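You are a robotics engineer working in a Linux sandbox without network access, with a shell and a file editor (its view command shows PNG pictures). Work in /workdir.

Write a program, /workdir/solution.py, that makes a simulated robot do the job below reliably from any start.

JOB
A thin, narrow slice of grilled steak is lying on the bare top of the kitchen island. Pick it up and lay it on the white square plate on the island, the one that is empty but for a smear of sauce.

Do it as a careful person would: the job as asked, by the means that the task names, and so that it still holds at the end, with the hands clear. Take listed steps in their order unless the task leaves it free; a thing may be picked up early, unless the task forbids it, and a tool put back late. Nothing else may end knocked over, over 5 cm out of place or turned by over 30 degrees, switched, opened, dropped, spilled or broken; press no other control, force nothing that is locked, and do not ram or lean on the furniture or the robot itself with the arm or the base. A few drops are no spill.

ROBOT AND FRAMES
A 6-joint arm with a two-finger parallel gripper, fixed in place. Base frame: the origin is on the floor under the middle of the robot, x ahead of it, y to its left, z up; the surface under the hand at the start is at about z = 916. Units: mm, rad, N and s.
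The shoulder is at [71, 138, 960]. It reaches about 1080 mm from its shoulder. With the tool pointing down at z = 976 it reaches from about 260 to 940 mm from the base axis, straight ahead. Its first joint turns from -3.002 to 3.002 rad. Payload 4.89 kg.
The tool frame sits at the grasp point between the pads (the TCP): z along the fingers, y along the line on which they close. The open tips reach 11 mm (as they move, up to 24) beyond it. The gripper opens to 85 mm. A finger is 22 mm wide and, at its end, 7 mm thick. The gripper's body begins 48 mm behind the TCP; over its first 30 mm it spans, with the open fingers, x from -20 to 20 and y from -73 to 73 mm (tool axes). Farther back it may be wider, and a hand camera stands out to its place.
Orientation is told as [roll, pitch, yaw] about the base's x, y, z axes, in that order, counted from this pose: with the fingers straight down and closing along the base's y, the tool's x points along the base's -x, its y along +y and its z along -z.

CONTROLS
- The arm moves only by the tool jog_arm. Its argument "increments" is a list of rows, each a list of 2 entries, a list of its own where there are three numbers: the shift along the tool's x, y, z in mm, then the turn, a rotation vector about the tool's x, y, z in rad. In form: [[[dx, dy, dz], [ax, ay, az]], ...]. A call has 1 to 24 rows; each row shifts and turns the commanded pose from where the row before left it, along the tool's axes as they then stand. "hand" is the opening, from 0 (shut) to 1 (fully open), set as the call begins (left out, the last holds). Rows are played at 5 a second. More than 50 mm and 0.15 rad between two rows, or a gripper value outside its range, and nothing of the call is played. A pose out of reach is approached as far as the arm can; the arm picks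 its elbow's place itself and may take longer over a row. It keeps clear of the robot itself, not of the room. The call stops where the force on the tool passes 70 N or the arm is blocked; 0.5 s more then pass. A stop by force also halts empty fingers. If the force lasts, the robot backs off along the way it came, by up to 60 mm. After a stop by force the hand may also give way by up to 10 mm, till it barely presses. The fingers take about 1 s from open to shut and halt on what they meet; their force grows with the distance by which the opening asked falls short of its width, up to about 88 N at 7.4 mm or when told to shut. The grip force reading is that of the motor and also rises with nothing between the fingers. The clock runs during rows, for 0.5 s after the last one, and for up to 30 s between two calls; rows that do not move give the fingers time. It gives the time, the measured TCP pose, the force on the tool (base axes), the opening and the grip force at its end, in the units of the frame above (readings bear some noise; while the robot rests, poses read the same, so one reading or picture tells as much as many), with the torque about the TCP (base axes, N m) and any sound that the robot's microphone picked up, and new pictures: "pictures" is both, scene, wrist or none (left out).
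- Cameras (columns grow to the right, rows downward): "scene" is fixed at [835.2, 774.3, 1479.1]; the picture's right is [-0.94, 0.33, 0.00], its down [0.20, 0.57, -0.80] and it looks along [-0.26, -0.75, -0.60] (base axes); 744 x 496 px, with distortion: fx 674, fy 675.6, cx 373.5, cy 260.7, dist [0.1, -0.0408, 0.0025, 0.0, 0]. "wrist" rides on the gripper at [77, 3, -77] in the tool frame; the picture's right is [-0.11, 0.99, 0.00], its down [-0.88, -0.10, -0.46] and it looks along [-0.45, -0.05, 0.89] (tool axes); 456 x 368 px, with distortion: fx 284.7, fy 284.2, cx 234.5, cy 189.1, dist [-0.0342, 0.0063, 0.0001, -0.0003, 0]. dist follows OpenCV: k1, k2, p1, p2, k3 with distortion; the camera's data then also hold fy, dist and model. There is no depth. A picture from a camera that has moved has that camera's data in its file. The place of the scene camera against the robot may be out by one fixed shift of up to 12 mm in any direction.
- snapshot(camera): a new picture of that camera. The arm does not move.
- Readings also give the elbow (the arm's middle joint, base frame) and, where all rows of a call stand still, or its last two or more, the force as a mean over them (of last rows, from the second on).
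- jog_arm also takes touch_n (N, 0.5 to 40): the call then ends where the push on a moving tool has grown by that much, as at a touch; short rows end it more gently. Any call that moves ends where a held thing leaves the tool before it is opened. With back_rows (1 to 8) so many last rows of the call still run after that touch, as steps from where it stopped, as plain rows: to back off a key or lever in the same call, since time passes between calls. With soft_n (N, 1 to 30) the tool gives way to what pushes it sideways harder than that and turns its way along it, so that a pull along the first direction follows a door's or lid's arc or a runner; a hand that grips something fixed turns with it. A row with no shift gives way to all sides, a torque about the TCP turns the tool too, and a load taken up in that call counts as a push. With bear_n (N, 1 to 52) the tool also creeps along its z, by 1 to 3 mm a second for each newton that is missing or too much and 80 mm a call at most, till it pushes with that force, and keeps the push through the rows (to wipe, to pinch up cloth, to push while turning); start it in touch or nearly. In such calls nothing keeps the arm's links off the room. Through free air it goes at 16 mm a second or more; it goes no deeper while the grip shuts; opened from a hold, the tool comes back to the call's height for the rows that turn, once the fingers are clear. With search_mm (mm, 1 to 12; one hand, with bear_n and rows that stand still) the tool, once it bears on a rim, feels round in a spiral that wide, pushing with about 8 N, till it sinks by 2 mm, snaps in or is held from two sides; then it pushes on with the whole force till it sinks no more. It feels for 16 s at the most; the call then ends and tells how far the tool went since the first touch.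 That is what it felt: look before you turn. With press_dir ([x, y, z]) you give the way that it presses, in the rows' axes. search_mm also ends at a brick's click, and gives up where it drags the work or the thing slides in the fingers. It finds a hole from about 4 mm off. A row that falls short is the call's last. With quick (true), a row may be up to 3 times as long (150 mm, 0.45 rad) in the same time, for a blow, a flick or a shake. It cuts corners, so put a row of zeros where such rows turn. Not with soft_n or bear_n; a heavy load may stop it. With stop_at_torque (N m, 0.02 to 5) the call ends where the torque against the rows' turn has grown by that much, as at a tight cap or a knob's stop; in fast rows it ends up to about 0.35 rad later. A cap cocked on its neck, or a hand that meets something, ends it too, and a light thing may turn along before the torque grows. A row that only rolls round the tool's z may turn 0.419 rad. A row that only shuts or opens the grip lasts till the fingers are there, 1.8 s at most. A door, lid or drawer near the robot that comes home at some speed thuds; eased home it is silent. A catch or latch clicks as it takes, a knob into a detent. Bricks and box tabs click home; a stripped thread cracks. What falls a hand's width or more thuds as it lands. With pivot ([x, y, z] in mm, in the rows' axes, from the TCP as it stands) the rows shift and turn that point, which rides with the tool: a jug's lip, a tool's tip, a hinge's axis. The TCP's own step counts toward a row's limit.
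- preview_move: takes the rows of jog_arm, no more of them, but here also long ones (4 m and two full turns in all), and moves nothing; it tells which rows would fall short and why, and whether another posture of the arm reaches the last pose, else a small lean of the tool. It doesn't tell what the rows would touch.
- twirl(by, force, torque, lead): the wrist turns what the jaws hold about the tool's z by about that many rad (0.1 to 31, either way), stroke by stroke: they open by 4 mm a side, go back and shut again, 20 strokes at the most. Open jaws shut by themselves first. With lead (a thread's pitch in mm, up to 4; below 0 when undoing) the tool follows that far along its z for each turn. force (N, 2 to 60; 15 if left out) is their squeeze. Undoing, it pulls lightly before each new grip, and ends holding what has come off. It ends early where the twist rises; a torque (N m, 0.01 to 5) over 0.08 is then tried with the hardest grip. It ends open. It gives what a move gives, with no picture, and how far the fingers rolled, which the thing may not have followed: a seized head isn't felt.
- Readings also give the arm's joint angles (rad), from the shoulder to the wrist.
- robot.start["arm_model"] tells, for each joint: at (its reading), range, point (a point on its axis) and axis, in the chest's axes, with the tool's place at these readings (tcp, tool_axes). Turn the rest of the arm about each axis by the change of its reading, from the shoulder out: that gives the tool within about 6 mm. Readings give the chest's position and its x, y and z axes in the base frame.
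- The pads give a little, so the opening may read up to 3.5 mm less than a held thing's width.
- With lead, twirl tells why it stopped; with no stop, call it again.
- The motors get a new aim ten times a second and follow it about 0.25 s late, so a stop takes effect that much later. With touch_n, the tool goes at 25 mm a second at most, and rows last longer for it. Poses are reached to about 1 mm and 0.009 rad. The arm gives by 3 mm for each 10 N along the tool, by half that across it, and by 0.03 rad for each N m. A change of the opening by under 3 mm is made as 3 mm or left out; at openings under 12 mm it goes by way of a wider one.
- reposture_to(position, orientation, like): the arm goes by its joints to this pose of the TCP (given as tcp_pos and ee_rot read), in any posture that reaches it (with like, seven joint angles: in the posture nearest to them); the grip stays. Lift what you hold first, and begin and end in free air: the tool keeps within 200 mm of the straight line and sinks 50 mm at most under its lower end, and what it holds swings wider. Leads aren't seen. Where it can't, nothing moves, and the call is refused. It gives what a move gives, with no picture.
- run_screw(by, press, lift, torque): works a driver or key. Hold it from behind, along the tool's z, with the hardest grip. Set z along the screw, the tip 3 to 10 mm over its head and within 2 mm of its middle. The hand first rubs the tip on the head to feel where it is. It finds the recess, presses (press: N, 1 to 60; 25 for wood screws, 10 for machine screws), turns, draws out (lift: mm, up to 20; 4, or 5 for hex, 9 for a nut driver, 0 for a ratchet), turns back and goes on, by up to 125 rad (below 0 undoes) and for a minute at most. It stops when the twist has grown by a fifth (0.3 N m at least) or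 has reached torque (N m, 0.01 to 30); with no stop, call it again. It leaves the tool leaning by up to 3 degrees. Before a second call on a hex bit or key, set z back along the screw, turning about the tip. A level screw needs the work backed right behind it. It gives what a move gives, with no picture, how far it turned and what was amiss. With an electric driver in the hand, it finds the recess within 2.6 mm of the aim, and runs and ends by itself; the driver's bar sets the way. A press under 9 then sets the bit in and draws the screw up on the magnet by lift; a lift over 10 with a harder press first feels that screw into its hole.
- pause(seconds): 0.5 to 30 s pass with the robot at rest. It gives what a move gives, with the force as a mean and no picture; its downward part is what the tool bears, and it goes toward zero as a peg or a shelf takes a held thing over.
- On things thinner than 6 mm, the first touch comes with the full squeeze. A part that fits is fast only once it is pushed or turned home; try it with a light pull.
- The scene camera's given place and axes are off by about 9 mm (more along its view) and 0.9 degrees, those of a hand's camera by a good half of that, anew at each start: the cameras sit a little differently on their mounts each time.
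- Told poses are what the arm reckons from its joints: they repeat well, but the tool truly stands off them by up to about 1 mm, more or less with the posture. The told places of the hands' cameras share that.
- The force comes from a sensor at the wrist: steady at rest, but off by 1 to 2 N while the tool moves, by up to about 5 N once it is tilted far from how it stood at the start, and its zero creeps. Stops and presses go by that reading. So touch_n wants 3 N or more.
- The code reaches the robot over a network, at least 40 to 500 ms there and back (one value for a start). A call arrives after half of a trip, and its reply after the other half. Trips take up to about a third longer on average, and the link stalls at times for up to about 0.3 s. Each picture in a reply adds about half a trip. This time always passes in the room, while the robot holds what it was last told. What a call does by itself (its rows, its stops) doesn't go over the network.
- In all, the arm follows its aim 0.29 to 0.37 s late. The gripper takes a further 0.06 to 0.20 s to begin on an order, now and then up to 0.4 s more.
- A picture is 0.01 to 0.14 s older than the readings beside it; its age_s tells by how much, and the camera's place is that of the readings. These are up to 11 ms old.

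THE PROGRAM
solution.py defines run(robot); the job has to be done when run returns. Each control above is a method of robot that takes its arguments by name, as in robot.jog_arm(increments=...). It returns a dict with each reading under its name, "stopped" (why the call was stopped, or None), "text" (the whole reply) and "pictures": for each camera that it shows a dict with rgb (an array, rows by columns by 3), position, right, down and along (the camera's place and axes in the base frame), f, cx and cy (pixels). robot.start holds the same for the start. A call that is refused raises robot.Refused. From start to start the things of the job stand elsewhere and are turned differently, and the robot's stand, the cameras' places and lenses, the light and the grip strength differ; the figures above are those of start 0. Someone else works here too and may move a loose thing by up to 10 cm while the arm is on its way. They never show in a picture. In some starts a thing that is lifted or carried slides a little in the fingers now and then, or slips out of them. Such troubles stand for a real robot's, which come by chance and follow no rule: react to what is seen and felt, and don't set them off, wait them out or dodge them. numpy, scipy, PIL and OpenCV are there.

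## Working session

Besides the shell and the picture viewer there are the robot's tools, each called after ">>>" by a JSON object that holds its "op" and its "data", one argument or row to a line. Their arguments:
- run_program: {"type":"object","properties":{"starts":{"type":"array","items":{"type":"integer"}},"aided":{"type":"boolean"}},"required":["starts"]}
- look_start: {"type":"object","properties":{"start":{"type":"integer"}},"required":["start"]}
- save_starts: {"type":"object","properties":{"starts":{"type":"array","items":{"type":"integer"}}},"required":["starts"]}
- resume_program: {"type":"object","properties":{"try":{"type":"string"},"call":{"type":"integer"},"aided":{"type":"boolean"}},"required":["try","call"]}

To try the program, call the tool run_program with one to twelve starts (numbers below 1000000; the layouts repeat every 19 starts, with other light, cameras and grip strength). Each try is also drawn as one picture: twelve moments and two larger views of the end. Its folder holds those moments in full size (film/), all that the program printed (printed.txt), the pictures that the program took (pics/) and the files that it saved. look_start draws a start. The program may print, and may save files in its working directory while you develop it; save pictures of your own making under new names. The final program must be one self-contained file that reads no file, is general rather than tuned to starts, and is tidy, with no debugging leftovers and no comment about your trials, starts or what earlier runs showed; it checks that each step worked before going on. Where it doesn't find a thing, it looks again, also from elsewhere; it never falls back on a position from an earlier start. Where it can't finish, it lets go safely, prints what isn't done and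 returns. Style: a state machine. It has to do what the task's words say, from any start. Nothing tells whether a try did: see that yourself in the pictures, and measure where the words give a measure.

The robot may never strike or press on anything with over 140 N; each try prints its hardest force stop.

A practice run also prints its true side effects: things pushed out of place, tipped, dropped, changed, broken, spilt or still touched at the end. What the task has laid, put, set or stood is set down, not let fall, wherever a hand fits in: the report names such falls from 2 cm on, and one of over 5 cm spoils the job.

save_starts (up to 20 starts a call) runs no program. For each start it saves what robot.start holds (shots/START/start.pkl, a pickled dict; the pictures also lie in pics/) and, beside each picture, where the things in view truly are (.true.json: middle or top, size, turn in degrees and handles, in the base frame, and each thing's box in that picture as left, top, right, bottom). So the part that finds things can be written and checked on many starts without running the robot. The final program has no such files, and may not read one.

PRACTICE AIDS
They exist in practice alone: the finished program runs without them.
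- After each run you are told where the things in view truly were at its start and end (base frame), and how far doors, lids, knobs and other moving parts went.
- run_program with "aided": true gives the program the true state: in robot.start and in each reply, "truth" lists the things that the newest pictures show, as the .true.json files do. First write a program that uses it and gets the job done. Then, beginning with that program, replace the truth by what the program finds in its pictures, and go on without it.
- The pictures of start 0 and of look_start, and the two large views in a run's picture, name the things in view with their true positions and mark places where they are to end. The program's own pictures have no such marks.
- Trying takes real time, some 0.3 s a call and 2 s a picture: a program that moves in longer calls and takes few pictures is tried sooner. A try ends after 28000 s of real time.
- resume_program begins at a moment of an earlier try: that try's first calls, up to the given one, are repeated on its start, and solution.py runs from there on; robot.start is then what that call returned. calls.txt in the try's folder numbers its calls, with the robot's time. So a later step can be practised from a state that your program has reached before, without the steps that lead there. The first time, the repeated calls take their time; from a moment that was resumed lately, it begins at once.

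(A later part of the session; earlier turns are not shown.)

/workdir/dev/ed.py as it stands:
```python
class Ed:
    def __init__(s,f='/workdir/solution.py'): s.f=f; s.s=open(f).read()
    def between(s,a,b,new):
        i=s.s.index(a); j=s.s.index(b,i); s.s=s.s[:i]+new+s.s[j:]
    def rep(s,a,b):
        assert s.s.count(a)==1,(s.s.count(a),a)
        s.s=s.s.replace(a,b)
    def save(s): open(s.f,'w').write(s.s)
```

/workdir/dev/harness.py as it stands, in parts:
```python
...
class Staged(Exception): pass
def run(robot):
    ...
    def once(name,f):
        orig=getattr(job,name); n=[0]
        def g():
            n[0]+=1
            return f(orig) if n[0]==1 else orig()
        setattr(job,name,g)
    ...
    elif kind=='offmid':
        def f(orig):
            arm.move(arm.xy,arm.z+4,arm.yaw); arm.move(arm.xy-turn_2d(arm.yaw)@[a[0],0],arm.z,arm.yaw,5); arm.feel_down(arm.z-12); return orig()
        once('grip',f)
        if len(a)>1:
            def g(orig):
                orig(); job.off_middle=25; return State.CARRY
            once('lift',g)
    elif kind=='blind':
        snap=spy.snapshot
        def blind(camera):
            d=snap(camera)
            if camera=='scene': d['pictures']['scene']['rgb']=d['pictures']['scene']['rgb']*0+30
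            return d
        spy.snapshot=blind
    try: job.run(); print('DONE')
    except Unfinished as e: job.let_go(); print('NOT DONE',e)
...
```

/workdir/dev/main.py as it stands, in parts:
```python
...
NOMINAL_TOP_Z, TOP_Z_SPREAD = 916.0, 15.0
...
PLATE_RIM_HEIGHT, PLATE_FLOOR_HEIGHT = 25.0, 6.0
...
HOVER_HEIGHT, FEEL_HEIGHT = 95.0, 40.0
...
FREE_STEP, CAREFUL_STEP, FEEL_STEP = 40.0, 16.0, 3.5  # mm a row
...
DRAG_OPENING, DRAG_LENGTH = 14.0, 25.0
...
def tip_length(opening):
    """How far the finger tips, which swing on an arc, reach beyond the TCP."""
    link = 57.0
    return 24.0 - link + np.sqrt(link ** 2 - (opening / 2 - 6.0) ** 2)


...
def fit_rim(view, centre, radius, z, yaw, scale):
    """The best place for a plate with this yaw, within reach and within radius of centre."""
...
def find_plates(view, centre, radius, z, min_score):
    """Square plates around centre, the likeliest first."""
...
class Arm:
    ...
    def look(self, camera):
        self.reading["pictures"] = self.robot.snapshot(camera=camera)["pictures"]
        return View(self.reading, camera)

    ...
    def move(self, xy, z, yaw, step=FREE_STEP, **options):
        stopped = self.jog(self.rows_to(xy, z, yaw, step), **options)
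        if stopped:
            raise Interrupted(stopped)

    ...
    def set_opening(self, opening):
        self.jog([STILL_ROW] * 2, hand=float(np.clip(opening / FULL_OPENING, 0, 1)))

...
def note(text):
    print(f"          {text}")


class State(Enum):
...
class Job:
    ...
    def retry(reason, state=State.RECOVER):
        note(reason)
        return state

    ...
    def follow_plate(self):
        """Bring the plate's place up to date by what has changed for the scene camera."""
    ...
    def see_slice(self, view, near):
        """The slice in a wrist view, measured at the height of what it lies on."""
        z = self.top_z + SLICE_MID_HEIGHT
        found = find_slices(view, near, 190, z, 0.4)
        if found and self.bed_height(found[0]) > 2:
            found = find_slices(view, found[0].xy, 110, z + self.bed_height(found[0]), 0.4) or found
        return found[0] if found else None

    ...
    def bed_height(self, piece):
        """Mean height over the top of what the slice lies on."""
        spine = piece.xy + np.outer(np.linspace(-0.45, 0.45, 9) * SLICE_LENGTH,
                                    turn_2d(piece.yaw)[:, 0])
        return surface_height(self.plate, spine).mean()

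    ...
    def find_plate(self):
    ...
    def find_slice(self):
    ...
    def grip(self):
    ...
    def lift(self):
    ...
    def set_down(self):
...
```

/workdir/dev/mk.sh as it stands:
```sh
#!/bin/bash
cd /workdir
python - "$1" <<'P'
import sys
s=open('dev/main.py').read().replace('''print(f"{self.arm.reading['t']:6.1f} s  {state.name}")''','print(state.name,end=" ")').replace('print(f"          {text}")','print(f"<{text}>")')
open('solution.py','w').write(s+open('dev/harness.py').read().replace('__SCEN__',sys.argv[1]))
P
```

```bash
cd /workdir && cp solution.py dev/v3.py && PYTHONPATH=dev python - <<'E'
from ed import Ed
e=Ed()
e.between("    def follow_plate(self):","    def see_slice(self",'''    def follow_plate(self):
        """Bring the plate's place up to date by what has changed for the scene camera;
        returns whether it has moved."""
        view, z = self.arm.look("scene"), NOMINAL_TOP_Z + PLATE_RIM_HEIGHT
        before = self.plate_in_scene
        if before is None:
            self.plate_in_scene = next(iter(find_plates(view, self.plate.xy, 70, z, 0.55)), None)
            return False
        unmoved = fit_rim(view, before.xy, 6, z, before.yaw, 1.5).score
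        if unmoved > 0.8:
            return False
        found = find_plates(view, before.xy, 130, z, max(0.5, unmoved + 0.15))
        if found:
            note("the plate has moved")
            self.plate = found[0]._replace(xy=self.plate.xy + found[0].xy - before.xy)
            self.plate_in_scene = found[0]
        return bool(found)

''')
e.rep('''        if arm.z > resting_z + 10 and arm.holding:
            return self.retry("the slice was stopped above the plate's floor", State.LIFT)
''','''        if arm.z > resting_z + 10:
            carry_on = arm.holding and self.follow_plate()
            return self.retry("the slice was stopped above the plate's floor",
                              State.LIFT if carry_on else State.RELEASE)
''')
e.rep('''                self.piece, self.sightings = piece, self.sightings + 1 if unmoved else 1
''','''                self.sightings = self.sightings + 1 if unmoved else 1
                self.piece = piece
''')
e.rep('''        top_level = self.top_z + tip_length(DRAG_OPENING)
        arm.set_opening(DRAG_OPENING)
        arm.move(piece.xy, top_level + self.bed_height(piece) + FEEL_HEIGHT, piece.yaw, CAREFUL_STEP)
''','''        bed = self.bed_height(piece)
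        top_level = self.top_z + tip_length(DRAG_OPENING)
        arm.set_opening(DRAG_OPENING)
        arm.move(piece.xy, top_level + bed + FEEL_HEIGHT, piece.yaw, CAREFUL_STEP)
''')
e.rep('''    def find_plate(self):
''','''    def find_plate(self):
        """Look from above until the plate shows."""
''')
e.rep('''    def find_slice(self):
''','''    def find_slice(self):
        """Look from above until the slice shows, and see whether it lies on the plate's floor."""
''')
e.rep('''    def grip(self):
''','''    def grip(self):
        """Squeeze lightly. The height that was felt counts once the slice is found at it."""
''')
e.rep('''    def lift(self):
''','''    def lift(self):
        """Raise the slice just above the rim's height, and see that it hangs well."""
''')
e.rep('''    def set_down(self):
''','''    def set_down(self):
        """Lower the slice until the plate's floor bears it."""
''')
e.save()
E
cp solution.py dev/main.py; awk 'length>100' solution.py; python -m pyflakes solution.py 2>&1 | head
python - <<'E'
s=open('/workdir/dev/harness.py').read()
s=s.replace("    elif kind=='blind':","""    elif kind=='lost':
        def f(orig):
            job.plate=job.plate._replace(xy=job.plate.xy+a); return orig()
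        once('carry',f)
    elif kind=='late':
        def f(orig):
            arm.move(arm.xy+a,arm.z,arm.yaw,16); job.plate=job.plate._replace(xy=job.plate.xy+a); job.plate_in_scene=job.plate_in_scene._replace(xy=job.plate_in_scene.xy+a); return orig()
        once('set_down',f)
    elif kind=='blind':""")
open('/workdir/dev/harness.py','w').write(s)
E
bash dev/mk.sh "{0:('lost',0,-95), 10:('lost',-90,20), 16:('lost',10,-70), 9:('late',0,-90), 18:('late',-80,30), 6:('plate','aim',-50,-70), 8:('slice','find_slice',60,-70), 11:('drop',-60,0,0,1), 13:('drop',-150,0,10,1), 15:('slice','aim',-10,-60), 17:('fork',50), 12:('drop',-110,0,0,1)}"; python -c "import solution"; python -c "print([s+19*k for k,s in zip(range(200,212),[0,10,16,9,18,6,8,11,13,15,17,12])])"
```

```text
python3.13: No module named pyflakes
[3800, 3829, 3854, 3866, 3894, 3901, 3922, 3944, 3965, 3986, 4007, 4021]
```

>>> {"op": "run_program", "data": {
  "starts": [3800,3829,3854,3866,3894,3901,3922,3944,3965,3986,4007,4021],
  "aided": true
}}

```text
start 3800: the program ran to its end; ended at 80 s after 64 calls; force stops 0; side effects: none; picture: runs/015_start3800/film.png
truly, at the start (base frame, mm): small grilled steak middle [531.0, 301.0, 925.0]; square plate middle [712.0, 255.0, 928.0], turned 0.0 degrees; fork middle [388.0, 338.0, 923.0], turned 91.0 degrees
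truly, at the end (base frame, mm): small grilled steak middle [710.0, 236.0, 931.0]; square plate middle [711.0, 248.0, 928.0], turned 0.0 degrees; bottle cap middle [926.0, 157.0, 1117.0], turned -59.0 degrees; leaf dish middle [731.0, 18.0, 931.0], turned 59.0 degrees; barbecue sauce bottle middle [926.0, 157.0, 1020.0], turned -59.0 degrees; fork middle [388.0, 338.0, 923.0], turned 91.0 degrees; fork middle [400.0, -1.0, 923.0], turned 101.0 degrees
SCENARIO 0 lost [0, -95]
FIND_PLATE FIND_SLICE AIM STRADDLE GRIP LIFT CARRY CARRY SET_DOWN <the slice was stopped above the plate's floor>
RELEASE FIND_PLATE FIND_SLICE AIM STRADDLE GRIP LIFT CARRY CARRY SET_DOWN RELEASE FIND_PLATE FIND_SLICE DONE DONE

start 3829: the program ran to its end; ended at 125 s after 90 calls; force stops 0; side effects: none; picture: runs/015_start3829/film.png
truly, at the start (base frame, mm): small grilled steak middle [529.0, 287.0, 924.0]; square plate middle [726.0, 318.0, 927.0], turned 76.0 degrees; fork middle [385.0, 3.0, 921.0], turned 79.0 degrees; leaf dish middle [765.0, -52.0, 929.0], turned 21.0 degrees; tongs middle [450.0, -156.0, 929.0], turned 28.0 degrees; bottle cap middle [941.0, 33.0, 1115.0], turned -20.0 degrees; fork middle [437.0, 338.0, 921.0], turned 37.0 degrees; barbecue sauce bottle middle [941.0, 33.0, 1018.0], turned -20.0 degrees
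truly, at the end (base frame, mm): small grilled steak middle [727.0, 318.0, 930.0]; square plate middle [726.0, 318.0, 927.0], turned 76.0 degrees; fork middle [437.0, 338.0, 921.0], turned 37.0 degrees
SCENARIO 10 lost [-90, 20]
FIND_PLATE FIND_SLICE AIM STRADDLE GRIP LIFT CARRY CARRY SET_DOWN <the slice was stopped above the plate's floor>
RELEASE FIND_PLATE FIND_SLICE AIM STRADDLE GRIP LIFT CARRY <the slice has left the hand>
RECOVER RELEASE FIND_PLATE FIND_SLICE AIM STRADDLE GRIP LIFT CARRY CARRY SET_DOWN RELEASE FIND_PLATE FIND_SLICE DONE DONE

start 3854: the program ran to its end; ended at 68 s after 56 calls; force stops 0; side effects: none; picture: runs/015_start3854/film.png
truly, at the start (base frame, mm): small grilled steak middle [528.0, 309.0, 921.0]; square plate middle [725.0, 340.0, 924.0], turned -178.0 degrees; fork middle [415.0, 297.0, 918.0], turned 96.0 degrees; fork middle [382.0, 5.0, 918.0], turned 100.0 degrees; leaf dish middle [765.0, 81.0, 927.0], turned -54.0 degrees; bottle cap middle [927.0, 94.0, 1113.0], turned 26.0 degrees
truly, at the end (base frame, mm): small grilled steak middle [740.0, 274.0, 927.0]; square plate middle [727.0, 330.0, 924.0], turned -178.0 degrees; bottle cap middle [927.0, 94.0, 1113.0], turned 26.0 degrees; leaf dish middle [765.0, 81.0, 927.0], turned -54.0 degrees; fork middle [415.0, 297.0, 918.0], turned 96.0 degrees; barbecue sauce bottle middle [927.0, 94.0, 1015.0], turned 26.0 degrees; cork stopper middle [997.0, 194.0, 926.0], turned -135.0 degrees
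SCENARIO 16 lost [10, -70]
FIND_PLATE FIND_SLICE AIM STRADDLE GRIP LIFT CARRY CARRY SET_DOWN RELEASE FIND_PLATE FIND_SLICE AIM STRADDLE GRIP LIFT <a move did not finish (stopped in row 4: the held thing left the tool; the commanded pose is now the measured one)>
RECOVER RELEASE FIND_PLATE FIND_SLICE DONE DONE

start 3866: the program ran to its end; ended at 55 s after 43 calls; force stops 0; side effects: none; picture: runs/015_start3866/film.png
truly, at the start (base frame, mm): small grilled steak middle [590.0, 297.0, 928.0]; square plate middle [768.0, 260.0, 931.0], turned -84.0 degrees; fork middle [479.0, 341.0, 925.0], turned 45.0 degrees; fork middle [426.0, -38.0, 925.0], turned 106.0 degrees
truly, at the end (base frame, mm): small grilled steak middle [773.0, 260.0, 934.0]; square plate middle [768.0, 260.0, 931.0], turned -84.0 degrees; fork middle [479.0, 341.0, 925.0], turned 45.0 degrees; barbecue sauce bottle middle [927.0, 83.0, 1022.0], turned 19.0 degrees; leaf dish middle [778.0, -26.0, 934.0], turned 48.0 degrees
SCENARIO 9 late [0, -90]
FIND_PLATE FIND_SLICE AIM STRADDLE GRIP LIFT CARRY CARRY SET_DOWN <the plate has moved>
<the slice was stopped above the plate's floor>
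LIFT CARRY CARRY SET_DOWN RELEASE FIND_PLATE FIND_SLICE DONE DONE

start 3894: the program ran to its end; ended at 78 s after 59 calls; force stops 0; side effects: none; picture: runs/015_start3894/film.png
truly, at the start (base frame, mm): small grilled steak middle [532.0, 284.0, 932.0]; square plate middle [764.0, 287.0, 935.0], turned -175.0 degrees; tongs middle [518.0, -207.0, 938.0], turned -7.0 degrees; leaf dish middle [703.0, 4.0, 938.0], turned -51.0 degrees; fork middle [401.0, 56.0, 930.0], turned 51.0 degrees; raw steak middle [784.0, -240.0, 938.0]; bottle cap middle [873.0, 124.0, 1124.0], turned -55.0 degrees; steel meat tray middle [845.0, -246.0, 930.0], turned -7.0 degrees; barbecue sauce bottle middle [873.0, 124.0, 1027.0], turned -55.0 degrees
truly, at the end (base frame, mm): small grilled steak middle [764.0, 285.0, 938.0]; square plate middle [764.0, 287.0, 935.0], turned -175.0 degrees; bottle cap middle [873.0, 124.0, 1124.0], turned -55.0 degrees; barbecue sauce bottle middle [873.0, 124.0, 1027.0], turned -55.0 degrees; fork middle [439.0, 267.0, 930.0], turned 139.0 degrees; leaf dish middle [703.0, 4.0, 938.0], turned -51.0 degrees; cork stopper middle [991.0, 135.0, 938.0], turned -139.0 degrees; fork middle [401.0, 56.0, 930.0], turned 51.0 degrees
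SCENARIO 18 late [-80, 30]
FIND_PLATE FIND_SLICE AIM STRADDLE GRIP LIFT CARRY CARRY SET_DOWN RELEASE FIND_PLATE FIND_SLICE AIM STRADDLE GRIP LIFT CARRY CARRY SET_DOWN RELEASE FIND_PLATE FIND_SLICE DONE DONE

start 3901: the program ran to its end; ended at 48 s after 35 calls; force stops 0; side effects: none; picture: runs/015_start3901/film.png
truly, at the start (base frame, mm): small grilled steak middle [564.0, 368.0, 924.0]; square plate middle [755.0, 375.0, 927.0], turned 81.0 degrees; fork middle [449.0, 415.0, 921.0], turned 149.0 degrees; fork middle [438.0, 112.0, 921.0], turned 107.0 degrees
truly, at the end (base frame, mm): small grilled steak middle [762.0, 371.0, 930.0]; square plate middle [755.0, 375.0, 927.0], turned 81.0 degrees; bottle cap middle [957.0, 200.0, 1116.0], turned -64.0 degrees; fork middle [449.0, 415.0, 921.0], turned 149.0 degrees; barbecue sauce bottle middle [957.0, 200.0, 1018.0], turned -64.0 degrees; leaf dish middle [802.0, 105.0, 930.0], turned -43.0 degrees; fork middle [438.0, 112.0, 921.0], turned 107.0 degrees; cork stopper middle [1042.0, 294.0, 929.0], turned -130.0 degrees
SCENARIO 6 plate ['aim', -50, -70]
FIND_PLATE FIND_SLICE AIM STRADDLE GRIP LIFT CARRY <the plate has moved>
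CARRY SET_DOWN RELEASE FIND_PLATE FIND_SLICE DONE DONE

start 3922: the program ran to its end; ended at 50 s after 37 calls; force stops 0; side effects: none; picture: runs/015_start3922/film.png
truly, at the start (base frame, mm): small grilled steak middle [499.0, 393.0, 930.0]; square plate middle [690.0, 431.0, 933.0], turned 109.0 degrees; fork middle [403.0, 145.0, 927.0], turned 75.0 degrees; fork middle [390.0, 348.0, 927.0], turned 79.0 degrees; tongs middle [595.0, -72.0, 935.0], turned 30.0 degrees; leaf dish middle [792.0, 102.0, 935.0], turned 38.0 degrees; bottle cap middle [897.0, 245.0, 1121.0], turned 29.0 degrees; barbecue sauce bottle middle [897.0, 245.0, 1024.0], turned 29.0 degrees
truly, at the end (base frame, mm): small grilled steak middle [691.0, 426.0, 936.0]; square plate middle [690.0, 431.0, 933.0], turned 109.0 degrees; fork middle [390.0, 348.0, 927.0], turned 79.0 degrees; bottle cap middle [897.0, 245.0, 1121.0], turned 29.0 degrees; barbecue sauce bottle middle [897.0, 245.0, 1024.0], turned 29.0 degrees; fork middle [403.0, 145.0, 927.0], turned 75.0 degrees
SCENARIO 8 slice ['find_slice', 60, -70]
FIND_PLATE FIND_SLICE AIM <the slice is not where it was seen>
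AIM STRADDLE GRIP LIFT CARRY CARRY SET_DOWN RELEASE FIND_PLATE FIND_SLICE DONE DONE

start 3944: the program ran to its end; ended at 80 s after 58 calls; force stops 0; side effects: none; picture: runs/015_start3944/film.png
truly, at the start (base frame, mm): small grilled steak middle [555.0, 379.0, 927.0]; square plate middle [714.0, 319.0, 930.0], turned -3.0 degrees; fork middle [441.0, 432.0, 925.0], turned 116.0 degrees; fork middle [427.0, 123.0, 925.0], turned 129.0 degrees
truly, at the end (base frame, mm): small grilled steak middle [718.0, 320.0, 933.0]; square plate middle [715.0, 319.0, 930.0], turned -3.0 degrees; bottle cap middle [892.0, 213.0, 1119.0], turned -37.0 degrees; barbecue sauce bottle middle [892.0, 213.0, 1021.0], turned -37.0 degrees; fork middle [441.0, 432.0, 925.0], turned 116.0 degrees; leaf dish middle [824.0, 117.0, 933.0], turned 21.0 degrees; fork middle [427.0, 123.0, 925.0], turned 129.0 degrees
SCENARIO 11 drop [-60, 0, 0, 1]
FIND_PLATE FIND_SLICE AIM STRADDLE GRIP LIFT CARRY <a move did not finish (staged slip)>
RECOVER RELEASE FIND_PLATE FIND_SLICE AIM STRADDLE GRIP LIFT CARRY CARRY SET_DOWN RELEASE FIND_PLATE FIND_SLICE DONE DONE

start 3965: the program ran to its end; ended at 80 s after 62 calls; force stops 0; side effects: none; picture: runs/015_start3965/film.png
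truly, at the start (base frame, mm): small grilled steak middle [457.0, 467.0, 929.0]; square plate middle [645.0, 458.0, 932.0], turned 16.0 degrees; tongs middle [543.0, -54.0, 935.0], turned 24.0 degrees; raw steak middle [809.0, 5.0, 935.0]; leaf dish middle [764.0, 189.0, 935.0], turned 37.0 degrees; steel meat tray middle [871.0, 11.0, 927.0], turned 5.0 degrees; fork middle [348.0, 228.0, 927.0], turned 98.0 degrees
truly, at the end (base frame, mm): small grilled steak middle [646.0, 464.0, 936.0]; square plate middle [646.0, 458.0, 932.0], turned 16.0 degrees; fork middle [308.0, 488.0, 927.0], turned 108.0 degrees; bottle cap middle [892.0, 309.0, 1121.0], turned -34.0 degrees; fork middle [348.0, 228.0, 927.0], turned 98.0 degrees; barbecue sauce bottle middle [892.0, 309.0, 1024.0], turned -34.0 degrees; leaf dish middle [764.0, 189.0, 935.0], turned 37.0 degrees
SCENARIO 13 drop [-150, 0, 10, 1]
FIND_PLATE FIND_SLICE AIM STRADDLE GRIP LIFT CARRY <a move did not finish (staged slip)>
RECOVER RELEASE FIND_PLATE FIND_SLICE AIM STRADDLE GRIP LIFT CARRY CARRY SET_DOWN RELEASE FIND_PLATE FIND_SLICE DONE DONE

start 3986: the program ran to its end; ended at 80 s after 48 calls; force stops 0; side effects: none; picture: runs/015_start3986/film.png
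truly, at the start (base frame, mm): small grilled steak middle [513.0, 356.0, 919.0]; square plate middle [684.0, 363.0, 922.0], turned -91.0 degrees; tongs middle [497.0, -107.0, 925.0], turned -43.0 degrees; fork middle [416.0, 118.0, 917.0], turned 86.0 degrees; leaf dish middle [773.0, 50.0, 925.0], turned -35.0 degrees; raw steak middle [812.0, -142.0, 925.0]
truly, at the end (base frame, mm): small grilled steak middle [690.0, 363.0, 925.0]; square plate middle [684.0, 363.0, 922.0], turned -91.0 degrees; bottle cap middle [891.0, 224.0, 1111.0], turned 14.0 degrees; fork middle [410.0, 367.0, 917.0], turned 68.0 degrees; barbecue sauce bottle middle [891.0, 224.0, 1014.0], turned 14.0 degrees; fork middle [416.0, 118.0, 917.0], turned 86.0 degrees; leaf dish middle [773.0, 50.0, 925.0], turned -35.0 degrees
SCENARIO 15 slice ['aim', -10, -60]
FIND_PLATE FIND_SLICE AIM STRADDLE <the slice does not lie between the fingers as planned>
RECOVER RELEASE FIND_PLATE FIND_SLICE AIM STRADDLE GRIP LIFT CARRY CARRY SET_DOWN RELEASE FIND_PLATE FIND_SLICE DONE DONE

start 4007: the program ran to its end; ended at 92 s after 61 calls; force stops 0; side effects: none; picture: runs/015_start4007/film.png
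truly, at the start (base frame, mm): small grilled steak middle [523.0, 339.0, 927.0]; square plate middle [733.0, 392.0, 930.0], turned -78.0 degrees; fork middle [392.0, 289.0, 925.0], turned 113.0 degrees; fork middle [387.0, 0.0, 925.0], turned 86.0 degrees; leaf dish middle [771.0, 78.0, 933.0], turned -41.0 degrees; bottle cap middle [941.0, 130.0, 1119.0], turned 0.0 degrees
truly, at the end (base frame, mm): small grilled steak middle [729.0, 390.0, 934.0]; square plate middle [733.0, 392.0, 930.0], turned -78.0 degrees; fork middle [392.0, 289.0, 925.0], turned 113.0 degrees; bottle cap middle [941.0, 130.0, 1119.0], turned 0.0 degrees; leaf dish middle [771.0, 78.0, 933.0], turned -41.0 degrees; barbecue sauce bottle middle [941.0, 130.0, 1022.0], turned 0.0 degrees
SCENARIO 17 fork [50]
FIND_PLATE FIND_SLICE AIM STRADDLE GRIP LIFT CARRY STAGED [441.0, 302.0, 927.0] [733.0, 392.0, 930.0] [392.0, 289.0, 925.0]
FIND_PLATE FIND_SLICE AIM STRADDLE GRIP LIFT CARRY CARRY SET_DOWN RELEASE FIND_PLATE FIND_SLICE DONE DONE

start 4021: the program ran to its end; ended at 101 s after 59 calls; force stops 0; side effects: none; picture: runs/015_start4021/film.png
truly, at the start (base frame, mm): small grilled steak middle [507.0, 360.0, 915.0]; square plate middle [742.0, 396.0, 918.0], turned 99.0 degrees; fork middle [402.0, 102.0, 913.0], turned 94.0 degrees; fork middle [372.0, 327.0, 913.0], turned 65.0 degrees
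truly, at the end (base frame, mm): small grilled steak middle [738.0, 390.0, 921.0]; square plate middle [743.0, 396.0, 918.0], turned 99.0 degrees; bottle cap middle [884.0, 224.0, 1107.0], turned -67.0 degrees; barbecue sauce bottle middle [884.0, 224.0, 1010.0], turned -67.0 degrees; fork middle [372.0, 327.0, 913.0], turned 65.0 degrees; leaf dish middle [793.0, 112.0, 921.0], turned -6.0 degrees; cork stopper middle [979.0, 257.0, 921.0], turned -133.0 degrees
SCENARIO 12 drop [-110, 0, 0, 1]
FIND_PLATE FIND_SLICE AIM STRADDLE GRIP LIFT CARRY <a move did not finish (staged slip)>
RECOVER RELEASE FIND_PLATE FIND_SLICE AIM STRADDLE GRIP LIFT CARRY CARRY SET_DOWN RELEASE FIND_PLATE FIND_SLICE DONE DONE
```

```bash
cd /workdir && cp dev/main.py solution.py && wc solution.py && cat solution.py | head -420
```

```text
  751  3944 33821 solution.py
"""Lay the slice of grilled steak on the white square plate.

Pictures are redrawn as metric top views, in which the slice and the plate are
told by size, shape and colour. A state machine then picks the slice up with a
light grip, carries it low and sets it down by touch.
Units are mm, rad and N; places are in the base frame.
"""
from collections import namedtuple
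from enum import Enum, auto
from itertools import product

import cv2
import numpy as np
from scipy.spatial.transform import Rotation

# The work. The top's height is only a first guess; it is measured by touch.
NOMINAL_TOP_Z, TOP_Z_SPREAD = 916.0, 15.0
SLICE_LENGTH, SLICE_WIDTH, SLICE_MID_HEIGHT = 107.0, 53.0, 11.0
PLATE_SIDE, PLATE_FLOOR_SIDE = 213.0, 150.0
PLATE_RIM_HEIGHT, PLATE_FLOOR_HEIGHT = 25.0, 6.0

# The robot.
TOOL_DOWN = np.diag([-1.0, 1.0, -1.0])
FULL_OPENING, FINGER_WIDTH, FINGER_THICKNESS = 85.0, 22.0, 7.0
MIN_REACH, MAX_REACH = 270.0, 930.0
WORK_CENTRE, WORK_RADIUS = (600.0, 100.0), 650.0
SEARCH_GRID = [*product([500], (-300, -50, 200, 450)), *product([750], (450, 200, -50, -300))]
STILL_ROW = [[0.0, 0.0, 0.0], [0.0, 0.0, 0.0]]
MAX_ROWS, MAX_ROW_TURN = 24, 0.13

# The handling.
LOOK_HEIGHT, LOOK_SETBACK, GOOD_VIEW_RADIUS = 270.0, 80.0, 105.0
SIDE_STEPS = [(0, 0), (-85, 0), (0, -85), (0, 85)]
HOVER_HEIGHT, FEEL_HEIGHT = 95.0, 40.0
CARRY_LIFT, MAX_DROOP = 46.0, 30.0
MAX_OFF_ALONG, MAX_OFF_ACROSS = 19.0, 16.0
FREE_STEP, CAREFUL_STEP, FEEL_STEP = 40.0, 16.0, 3.5  # mm a row
TOUCH_FORCE = 3.5
GRIP_FORCE, HELD_FORCE, EMPTY_FORCE = 3.5, 2.0, 0.7  # well under what dents soft food
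GRIP_STEP, GRIP_OPENING, EMPTY_OPENING = 3.3, 40.0, 22.0
DRAG_OPENING, DRAG_LENGTH = 14.0, 25.0
MAX_TRIES, MAX_STATES = 8, 120

Slice = namedtuple("Slice", "xy yaw outline score")
Plate = namedtuple("Plate", "xy yaw score")
Grasp = namedtuple("Grasp", "xy yaw opening support")


# ---------------------------------------------------------------- geometry

def distance(a, b):
    return float(np.linalg.norm(np.subtract(a, b)))


def turn_2d(yaw):
    """Matrix whose columns are the x and y axes turned by yaw."""
    c, s = np.cos(yaw), np.sin(yaw)
    return np.array([[c, -s], [s, c]])


def nearest_yaw(axis_yaw, yaw):
    """Of the two headings along an axis, the one nearer to yaw."""
    return yaw + (axis_yaw - yaw + np.pi / 2) % np.pi - np.pi / 2


def tool_axes(rpy):
    return Rotation.from_euler("xyz", rpy).as_matrix() @ TOOL_DOWN


def tip_length(opening):
    """How far the finger tips, which swing on an arc, reach beyond the TCP."""
    link = 57.0
    return 24.0 - link + np.sqrt(link ** 2 - (opening / 2 - 6.0) ** 2)


def within_reach(xy):
    reach = np.linalg.norm(xy, axis=-1)
    return (reach > MIN_REACH) & (reach < MAX_REACH)


def square_radius(plate, xy):
    """Distance from the plate's middle, measured so that its rim is equally far all round."""
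    return np.abs((xy - plate.xy) @ turn_2d(plate.yaw)).max(-1)


def surface_height(plate, xy):
    """Height of the plate's surface over the top at xy; zero beside the plate."""
    radii = [PLATE_FLOOR_SIDE / 2, PLATE_SIDE / 2 - 8, PLATE_SIDE / 2 + 3]
    heights = [PLATE_FLOOR_HEIGHT, PLATE_RIM_HEIGHT, PLATE_RIM_HEIGHT]
    return np.interp(square_radius(plate, xy), radii, heights, right=0.0)


# ------------------------------------------------------------------ pictures

def disc(diameter):
    size = int(diameter) | 1
    return cv2.getStructuringElement(cv2.MORPH_ELLIPSE, (size, size))


def best_of(finds, min_score, passes):
    """The finds that pass the test, best first and one for each place."""
    best = []
    for find in sorted(finds, key=lambda one: -one.score):
        if (find.score > min_score and all(distance(find.xy, other.xy) > 60 for other in best)
                and passes(find)):
            best.append(find)
    return best


class View:
    """One camera's picture, with the fingers masked out."""

    def __init__(self, reading, camera):
        picture = reading["pictures"][camera]
        self.rgb = np.asarray(picture["rgb"], np.float32)
        self.position = np.asarray(picture["position"], float)
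        self.axes = np.array([picture[k] for k in ("right", "down", "along")], float)
        self.focal = np.array([picture["f"], picture.get("fy", picture["f"])])
        self.middle = np.array([picture["cx"], picture["cy"]])
        self.dist = picture.get("dist", np.zeros(5))
        self.clear = np.ones(self.rgb.shape[:2], np.uint8)
        self.mask_fingers(reading)

    def mask_fingers(self, reading):
        pad, tip = reading["opening"] / 2, tip_length(reading["opening"])
        finger = np.array([*product((-14, 14), (pad - 4, pad + 14), [tip + 2]),
                           *product((-18, 18), (pad - 6, pad + 34), [-35])])
        for side in (-1, 1):
            corners = reading["tcp_pos"] + finger * [1, side, 1] @ tool_axes(reading["ee_rot"]).T
            pixels, ahead = self.project(corners)
            if ahead.sum() >= 3:
                cv2.fillConvexPoly(self.clear, cv2.convexHull(pixels[ahead].astype(np.int32)), 0)

    def project(self, points):
        """Pixels of these points, and whether each lies ahead of the camera."""
        local = (points - self.position) @ self.axes.T
        depth = np.maximum(local[..., 2], 1.0)
        x, y = local[..., 0] / depth, local[..., 1] / depth
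        r2 = np.minimum(x * x + y * y, 3.0)
        k1, k2, p1, p2, k3 = self.dist
        radial = 1 + r2 * (k1 + r2 * (k2 + r2 * k3))
        bent = np.stack([x * radial + 2 * p1 * x * y + p2 * (r2 + 2 * x * x),
                         y * radial + 2 * p2 * x * y + p1 * (r2 + 2 * y * y)], -1)
        return bent * self.focal + self.middle, (local[..., 2] > 1.0) & (r2 < 3.0)

    def slant(self, xy, z):
        """How far the line of sight through a point runs sideways for each mm of height."""
        return (xy - self.position[:2]) / (z - self.position[2])


class TopView:
    """A square patch of the level plane at height z, as a view shows it; scale is mm a pixel."""

    def __init__(self, view, centre, radius, z, scale, yaw=0.0):
        self.centre, self.scale, self.turn = np.asarray(centre, float), scale, turn_2d(yaw)
        self.half = int(radius / scale)
        steps = np.arange(2 * self.half + 1)
        self.xy = self.to_base(np.stack(np.meshgrid(steps, steps), -1))
        pixels, ahead = view.project(np.dstack([self.xy, np.full(self.xy.shape[:2], z)]))
        pixels = np.where(ahead[..., None], pixels, -10).astype(np.float32)
        self.rgb = cv2.remap(view.rgb, pixels, None, cv2.INTER_LINEAR,
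                             borderMode=cv2.BORDER_REPLICATE)
        self.seen = cv2.remap(view.clear, pixels, None, cv2.INTER_NEAREST)
        self.tone = np.log(self.rgb[..., 0] + self.rgb[..., 1] + 12)

    def to_base(self, pixels):
        return self.centre + (np.asarray(pixels) - self.half) * self.scale @ self.turn.T

    def fill(self, outline):
        """Mask of what lies within an outline given in the base frame."""
        pixels = np.round((outline - self.centre) @ self.turn / self.scale + self.half)
        return cv2.fillPoly(np.zeros_like(self.seen), [pixels.astype(np.int32)], 1)

    def blur(self, image, width):
        return cv2.GaussianBlur(image, (0, 0), width / self.scale)

    def steepness(self):
        """Change of the tone for each mm."""
        return np.hypot(*np.gradient(self.blur(self.tone, self.scale), self.scale))


# ------------------------------------------------------------ seeing the slice

def looks_grilled(top, piece):
    """Whether a shape stands out from a pale ground and is, from end to end, dark,
    brown but not red, and mottled unlike sauce or a shadow."""
    body = top.fill(piece.outline)
    fringe = cv2.dilate(body, disc(6 / top.scale))
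    if top.seen[fringe > body].mean() < 0.9:
        return False
    around = (cv2.dilate(body, disc(36 / top.scale)) > fringe) & (top.seen > 0)
    darkness = np.percentile(top.tone[around], 60) - top.tone
    redness = (top.rgb[..., 0] + 2) / (top.rgb[..., 1] + 2)
    redness = redness / np.percentile(redness[around], 40)
    if (np.percentile(redness[body > 0], 75) > 2.1
            or np.percentile(darkness[around], 65) > 0.6 * np.median(darkness[body > 0])):
        return False
    mottle = np.abs(top.tone - top.blur(top.tone, 4))
    core = cv2.erode(body, disc(14 / top.scale)) > 0
    thirds = np.array_split(np.argsort(top.xy[core] @ turn_2d(piece.yaw)[:, 0]), 3)
    return all(np.median(darkness[core][third]) > 0.4 and np.median(redness[core][third]) > 1.09
               and mottle[core][third].mean() > 0.033 for third in thirds)


def measure_slice(top, steepness, contour):
    """The Slice that a blob would be, scored by size and crispness; None if misshapen."""
    short, long = np.sort(cv2.minAreaRect(contour)[1]) * top.scale
    if not (0.77 < long / SLICE_LENGTH < 1.35 and 0.7 < short / SLICE_WIDTH < 1.6
            and long > 1.25 * short
            and cv2.contourArea(contour) * top.scale ** 2 > 0.7 * long * short):
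        return None
    sharpness = np.minimum(steepness[contour[:, 0, 1], contour[:, 0, 0]] / 0.12, 1).mean()
    misfit = (np.log(long / SLICE_LENGTH) / 0.14) ** 2 + (np.log(short / SLICE_WIDTH) / 0.35) ** 2
    hull = cv2.convexHull(contour)
    moments = cv2.moments(hull)
    middle = np.array([moments["m10"], moments["m01"]]) / moments["m00"]
    yaw = 0.5 * np.arctan2(2 * moments["mu11"], moments["mu20"] - moments["mu02"])
    return Slice(top.to_base(middle), yaw, top.to_base(hull[:, 0]), sharpness * np.exp(-misfit / 2))


def dark_blobs(top, tone):
    """Contours of the stout patches where tone is low, at one threshold after another."""
    tone = cv2.medianBlur(tone, 3)
    for level in np.arange(*np.percentile(tone, [0.05, 99]), 0.08):
        dark = ((tone < level) & (top.seen > 0)).astype(np.uint8)
        dark = cv2.morphologyEx(dark, cv2.MORPH_CLOSE, disc(5 / top.scale))
        for spot in cv2.findContours(dark, cv2.RETR_LIST, cv2.CHAIN_APPROX_SIMPLE)[0]:
            if cv2.contourArea(spot) * top.scale ** 2 < 0.25 * SLICE_LENGTH * SLICE_WIDTH:
                cv2.drawContours(dark, [spot], 0, 1, -1)  # fills glints on the glaze
        dark = cv2.morphologyEx(dark, cv2.MORPH_OPEN, disc(28 / top.scale))  # drops cutlery
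        yield from cv2.findContours(dark, cv2.RETR_LIST, cv2.CHAIN_APPROX_NONE)[0]


def find_slices(view, centre, radius, z, min_score):
    """Dark brown oblongs of the slice's size around centre, the likeliest first."""
    top = TopView(view, centre, radius, z, 1.25 if radius < WORK_RADIUS else 2.0)
    red, green, blue = np.moveaxis(top.rgb + 6, -1, 0)
    # Brightness tells meat from sauce; colour tells it from shadow and steel.
    tones = top.tone, np.log(green + blue), top.blur(3 * np.log(green / red), top.scale)
    steepness = top.steepness()
    found = [measure_slice(top, steepness, contour)
             for tone in tones for contour in dark_blobs(top, tone)]
    found = [piece for piece in found if piece and within_reach(piece.xy)]
    return best_of(found, min_score, lambda piece: looks_grilled(top, piece))


def slice_offset(view, hand_xy, yaw, z):
    """Where the slice between the fingers has its middle, as (along, across) from the TCP,
    judged by the end that faces the wrist camera. None if no such end shows."""
    top = TopView(view, hand_xy, 95, z, 1.0, yaw)
    tone = cv2.morphologyEx(top.tone, cv2.MORPH_OPEN, disc(15))  # drops glints
    tone = tone[:, :top.half - round(FINGER_WIDTH / 2) - 2]
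    margin, stub = 12, 20
    pattern = np.ones((round(0.9 * SLICE_WIDTH) + 2 * margin, margin + stub), np.float32)
    pattern[margin:-margin, margin:] = 0
    pattern = top.blur(pattern, 2)
    contrast = cv2.matchTemplate(tone, pattern, cv2.TM_CCOEFF) / (pattern.var() * pattern.size)
    match = cv2.matchTemplate(tone, pattern, cv2.TM_CCOEFF_NORMED) * (contrast > 0.35)
    if match.max() < 0.5:
        return None
    row, column = np.unravel_index(match.argmax(), match.shape)
    return np.array([column + margin + SLICE_LENGTH / 2, row + len(pattern) // 2]) - top.half


# ------------------------------------------------------------ seeing the plate

def rim_scores(top):
    """For a plate centred on each pixel and square to the top view: the share of its rim
    that runs along an edge, less a penalty for what is in view and does not."""
    short, straight, slack = (int(mm / top.scale) | 1 for mm in (16, 0.8 * PLATE_SIDE, 9))
    shift = round(PLATE_SIDE / 2 / top.scale)

    def two_sides(colour, seen):
        across, along = (np.abs(cv2.blur(slope, (short, 1))).max(-1)
                         for slope in np.gradient(colour, top.scale, axis=(0, 1)))
        edge = np.clip((across - 3 * along - 0.003) / 0.012, 0, 1)
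        line = cv2.blur((1.25 * edge - 0.25) * seen, (straight, 1), borderType=cv2.BORDER_CONSTANT)
        line = 0.8 * cv2.dilate(line, np.ones((slack, 1), np.uint8)) + 0.2 * line
        line = np.pad(line, ((shift, shift), (0, 0)))
        return line[:-2 * shift] + line[2 * shift:]

    images = top.blur(np.log(top.rgb + 20), 1.5), cv2.erode(top.seen, disc(5))
    return (two_sides(*images) + two_sides(*map(cv2.transpose, images)).T) / 4


def looks_like_plate(view, plate, z):
    """Whether a square is paler than its surroundings, with a patch of sauce on its floor."""
    top = TopView(view, plate.xy, 0.65 * PLATE_SIDE, z, 3.0, plate.yaw)
    out = square_radius(plate, top.xy) / (PLATE_SIDE / 2)
    floor, wall, around = (top.rgb[part & (top.seen > 0)] + 5
                           for part in (out < 0.7, (out > 0.55) & (out < 0.92), out > 1.1))
    if min(len(floor), len(wall), len(around)) < 100:
        return False
    whiteness = floor[:, 2] / floor[:, 0]
    sauce = np.mean(whiteness < 0.9 * np.percentile(whiteness, 80))
    return np.percentile(wall[:, 2], 70) > 1.05 * np.percentile(around[:, 2], 70) and sauce > 0.03


def fit_rim(view, centre, radius, z, yaw, scale):
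    """The best place for a plate with this yaw, within reach and within radius of centre."""
    top = TopView(view, centre, radius + 0.6 * PLATE_SIDE, z, scale, yaw)
    allowed = within_reach(top.xy) & (np.linalg.norm(top.xy - centre, axis=-1) <= radius)
    scores = rim_scores(top) * allowed
    row, column = np.unravel_index(scores.argmax(), scores.shape)
    return Plate(top.to_base([column, row]), yaw, scores[row, column])


def find_plates(view, centre, radius, z, min_score):
    """Square plates around centre, the likeliest first."""
    rough = [fit_rim(view, centre, radius, z, yaw, 2.5) for yaw in np.radians(range(0, 90, 3))]
    fine = [max((fit_rim(view, guess.xy, 12, z, guess.yaw + change, 1.5)
                 for change in np.radians(range(-2, 3))), key=lambda plate: plate.score)
            for guess in best_of(rough, 0.8 * min_score, lambda p: looks_like_plate(view, p, z))]
    return best_of(fine, min_score, lambda p: looks_like_plate(view, p, z))


# ------------------------------------------------------------ choosing a grasp

def plan_grasp(view, piece, plate, top_z, berth):
    """A grasp across the slice, as central and as wide open as its neighbours allow.
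    Its support is the height of the plate where a finger may come down on it."""
    top = TopView(view, piece.xy, 70, top_z + SLICE_MID_HEIGHT, 1.0, piece.yaw)
    heights = surface_height(plate, top.xy)
    own = cv2.dilate(top.fill(piece.outline), disc(12)) > 0
    clutter = (top.steepness() > 0.04) & (top.seen > 0) & (heights == 0) & ~own
    along, across = np.moveaxis((top.xy - piece.xy) @ top.turn, -1, 0)
    gaps = (15.0, 10.0, 6.0)

    def rate(shift, right_gap, left_gap):
        outer = SLICE_WIDTH / 2 + FINGER_THICKNESS + berth
        swept = ((np.abs(along - shift) < FINGER_WIDTH / 2 + 3) & ~own
                 & (across > -outer - right_gap) & (across < outer + left_gap))
        support = heights[swept].max()
        cost = (clutter[swept].sum() / 15 + support + (shift / 8) ** 2
                + ((gaps[0] - right_gap) / 6) ** 2 + ((gaps[0] - left_gap) / 6) ** 2)
        xy = piece.xy + top.turn @ [shift, (left_gap - right_gap) / 2]
        return cost, Grasp(xy, piece.yaw, SLICE_WIDTH + left_gap + right_gap, support)

    options = [rate(*choice) for choice in product(range(-10, 11, 5), gaps, gaps)]
    return min(options, key=lambda option: option[0])[1]


# ------------------------------------------------------------------- the arm

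class Interrupted(Exception):
    """A move was stopped short of its goal."""


class Unfinished(Exception):
    """The job cannot be brought to its end."""


class Arm:
    """Straight moves of the downward-pointing tool, and the latest readings."""

    def __init__(self, robot):
        self.robot = robot
        self.reading = dict(robot.start)

    @property
    def xy(self):
        return np.array(self.reading["tcp_pos"][:2])

    @property
    def z(self):
        return self.reading["tcp_pos"][2]

    @property
    def yaw(self):
        return self.reading["ee_rot"][2]

    @property
    def opening(self):
        return self.reading["opening"]

    @property
    def tip_z(self):
        return self.z - tip_length(self.opening)

    @property
    def grip_force(self):
        return self.reading["finger_force"]

    @property
    def holding(self):
        return self.grip_force > HELD_FORCE and self.opening > EMPTY_OPENING

    def look(self, camera):
        self.reading["pictures"] = self.robot.snapshot(camera=camera)["pictures"]
        return View(self.reading, camera)

    def jog(self, rows, **options):
        """Play the rows; returns why they were stopped, or None."""
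        for first in range(0, len(rows), MAX_ROWS):
            self.reading.update(
                self.robot.jog_arm(increments=rows[first:first + MAX_ROWS], **options))
            if self.reading["stopped"]:
                break
        return self.reading["stopped"]

    def rows_to(self, xy, z, yaw, step):
        axes = tool_axes(self.reading["ee_rot"])
        shift = np.array([*xy, z]) - self.reading["tcp_pos"]
        turn = Rotation.from_matrix(axes.T @ tool_axes([0, 0, yaw])).as_rotvec()
        count = int(max(np.linalg.norm(shift) / step, np.linalg.norm(turn) / MAX_ROW_TURN)) + 1
        rows = []
        for _ in range(count):
            rows.append([(axes.T @ shift / count).tolist(), (turn / count).tolist()])
            axes = axes @ Rotation.from_rotvec(turn / count).as_matrix()
        return rows

    def move(self, xy, z, yaw, step=FREE_STEP, **options):
        stopped = self.jog(self.rows_to(xy, z, yaw, step), **options)
        if stopped:
            raise Interrupted(stopped)

    def rise_to(self, z, step=FREE_STEP):
        if self.z < z - 3:
            self.move(self.xy, z, self.yaw, step)
```

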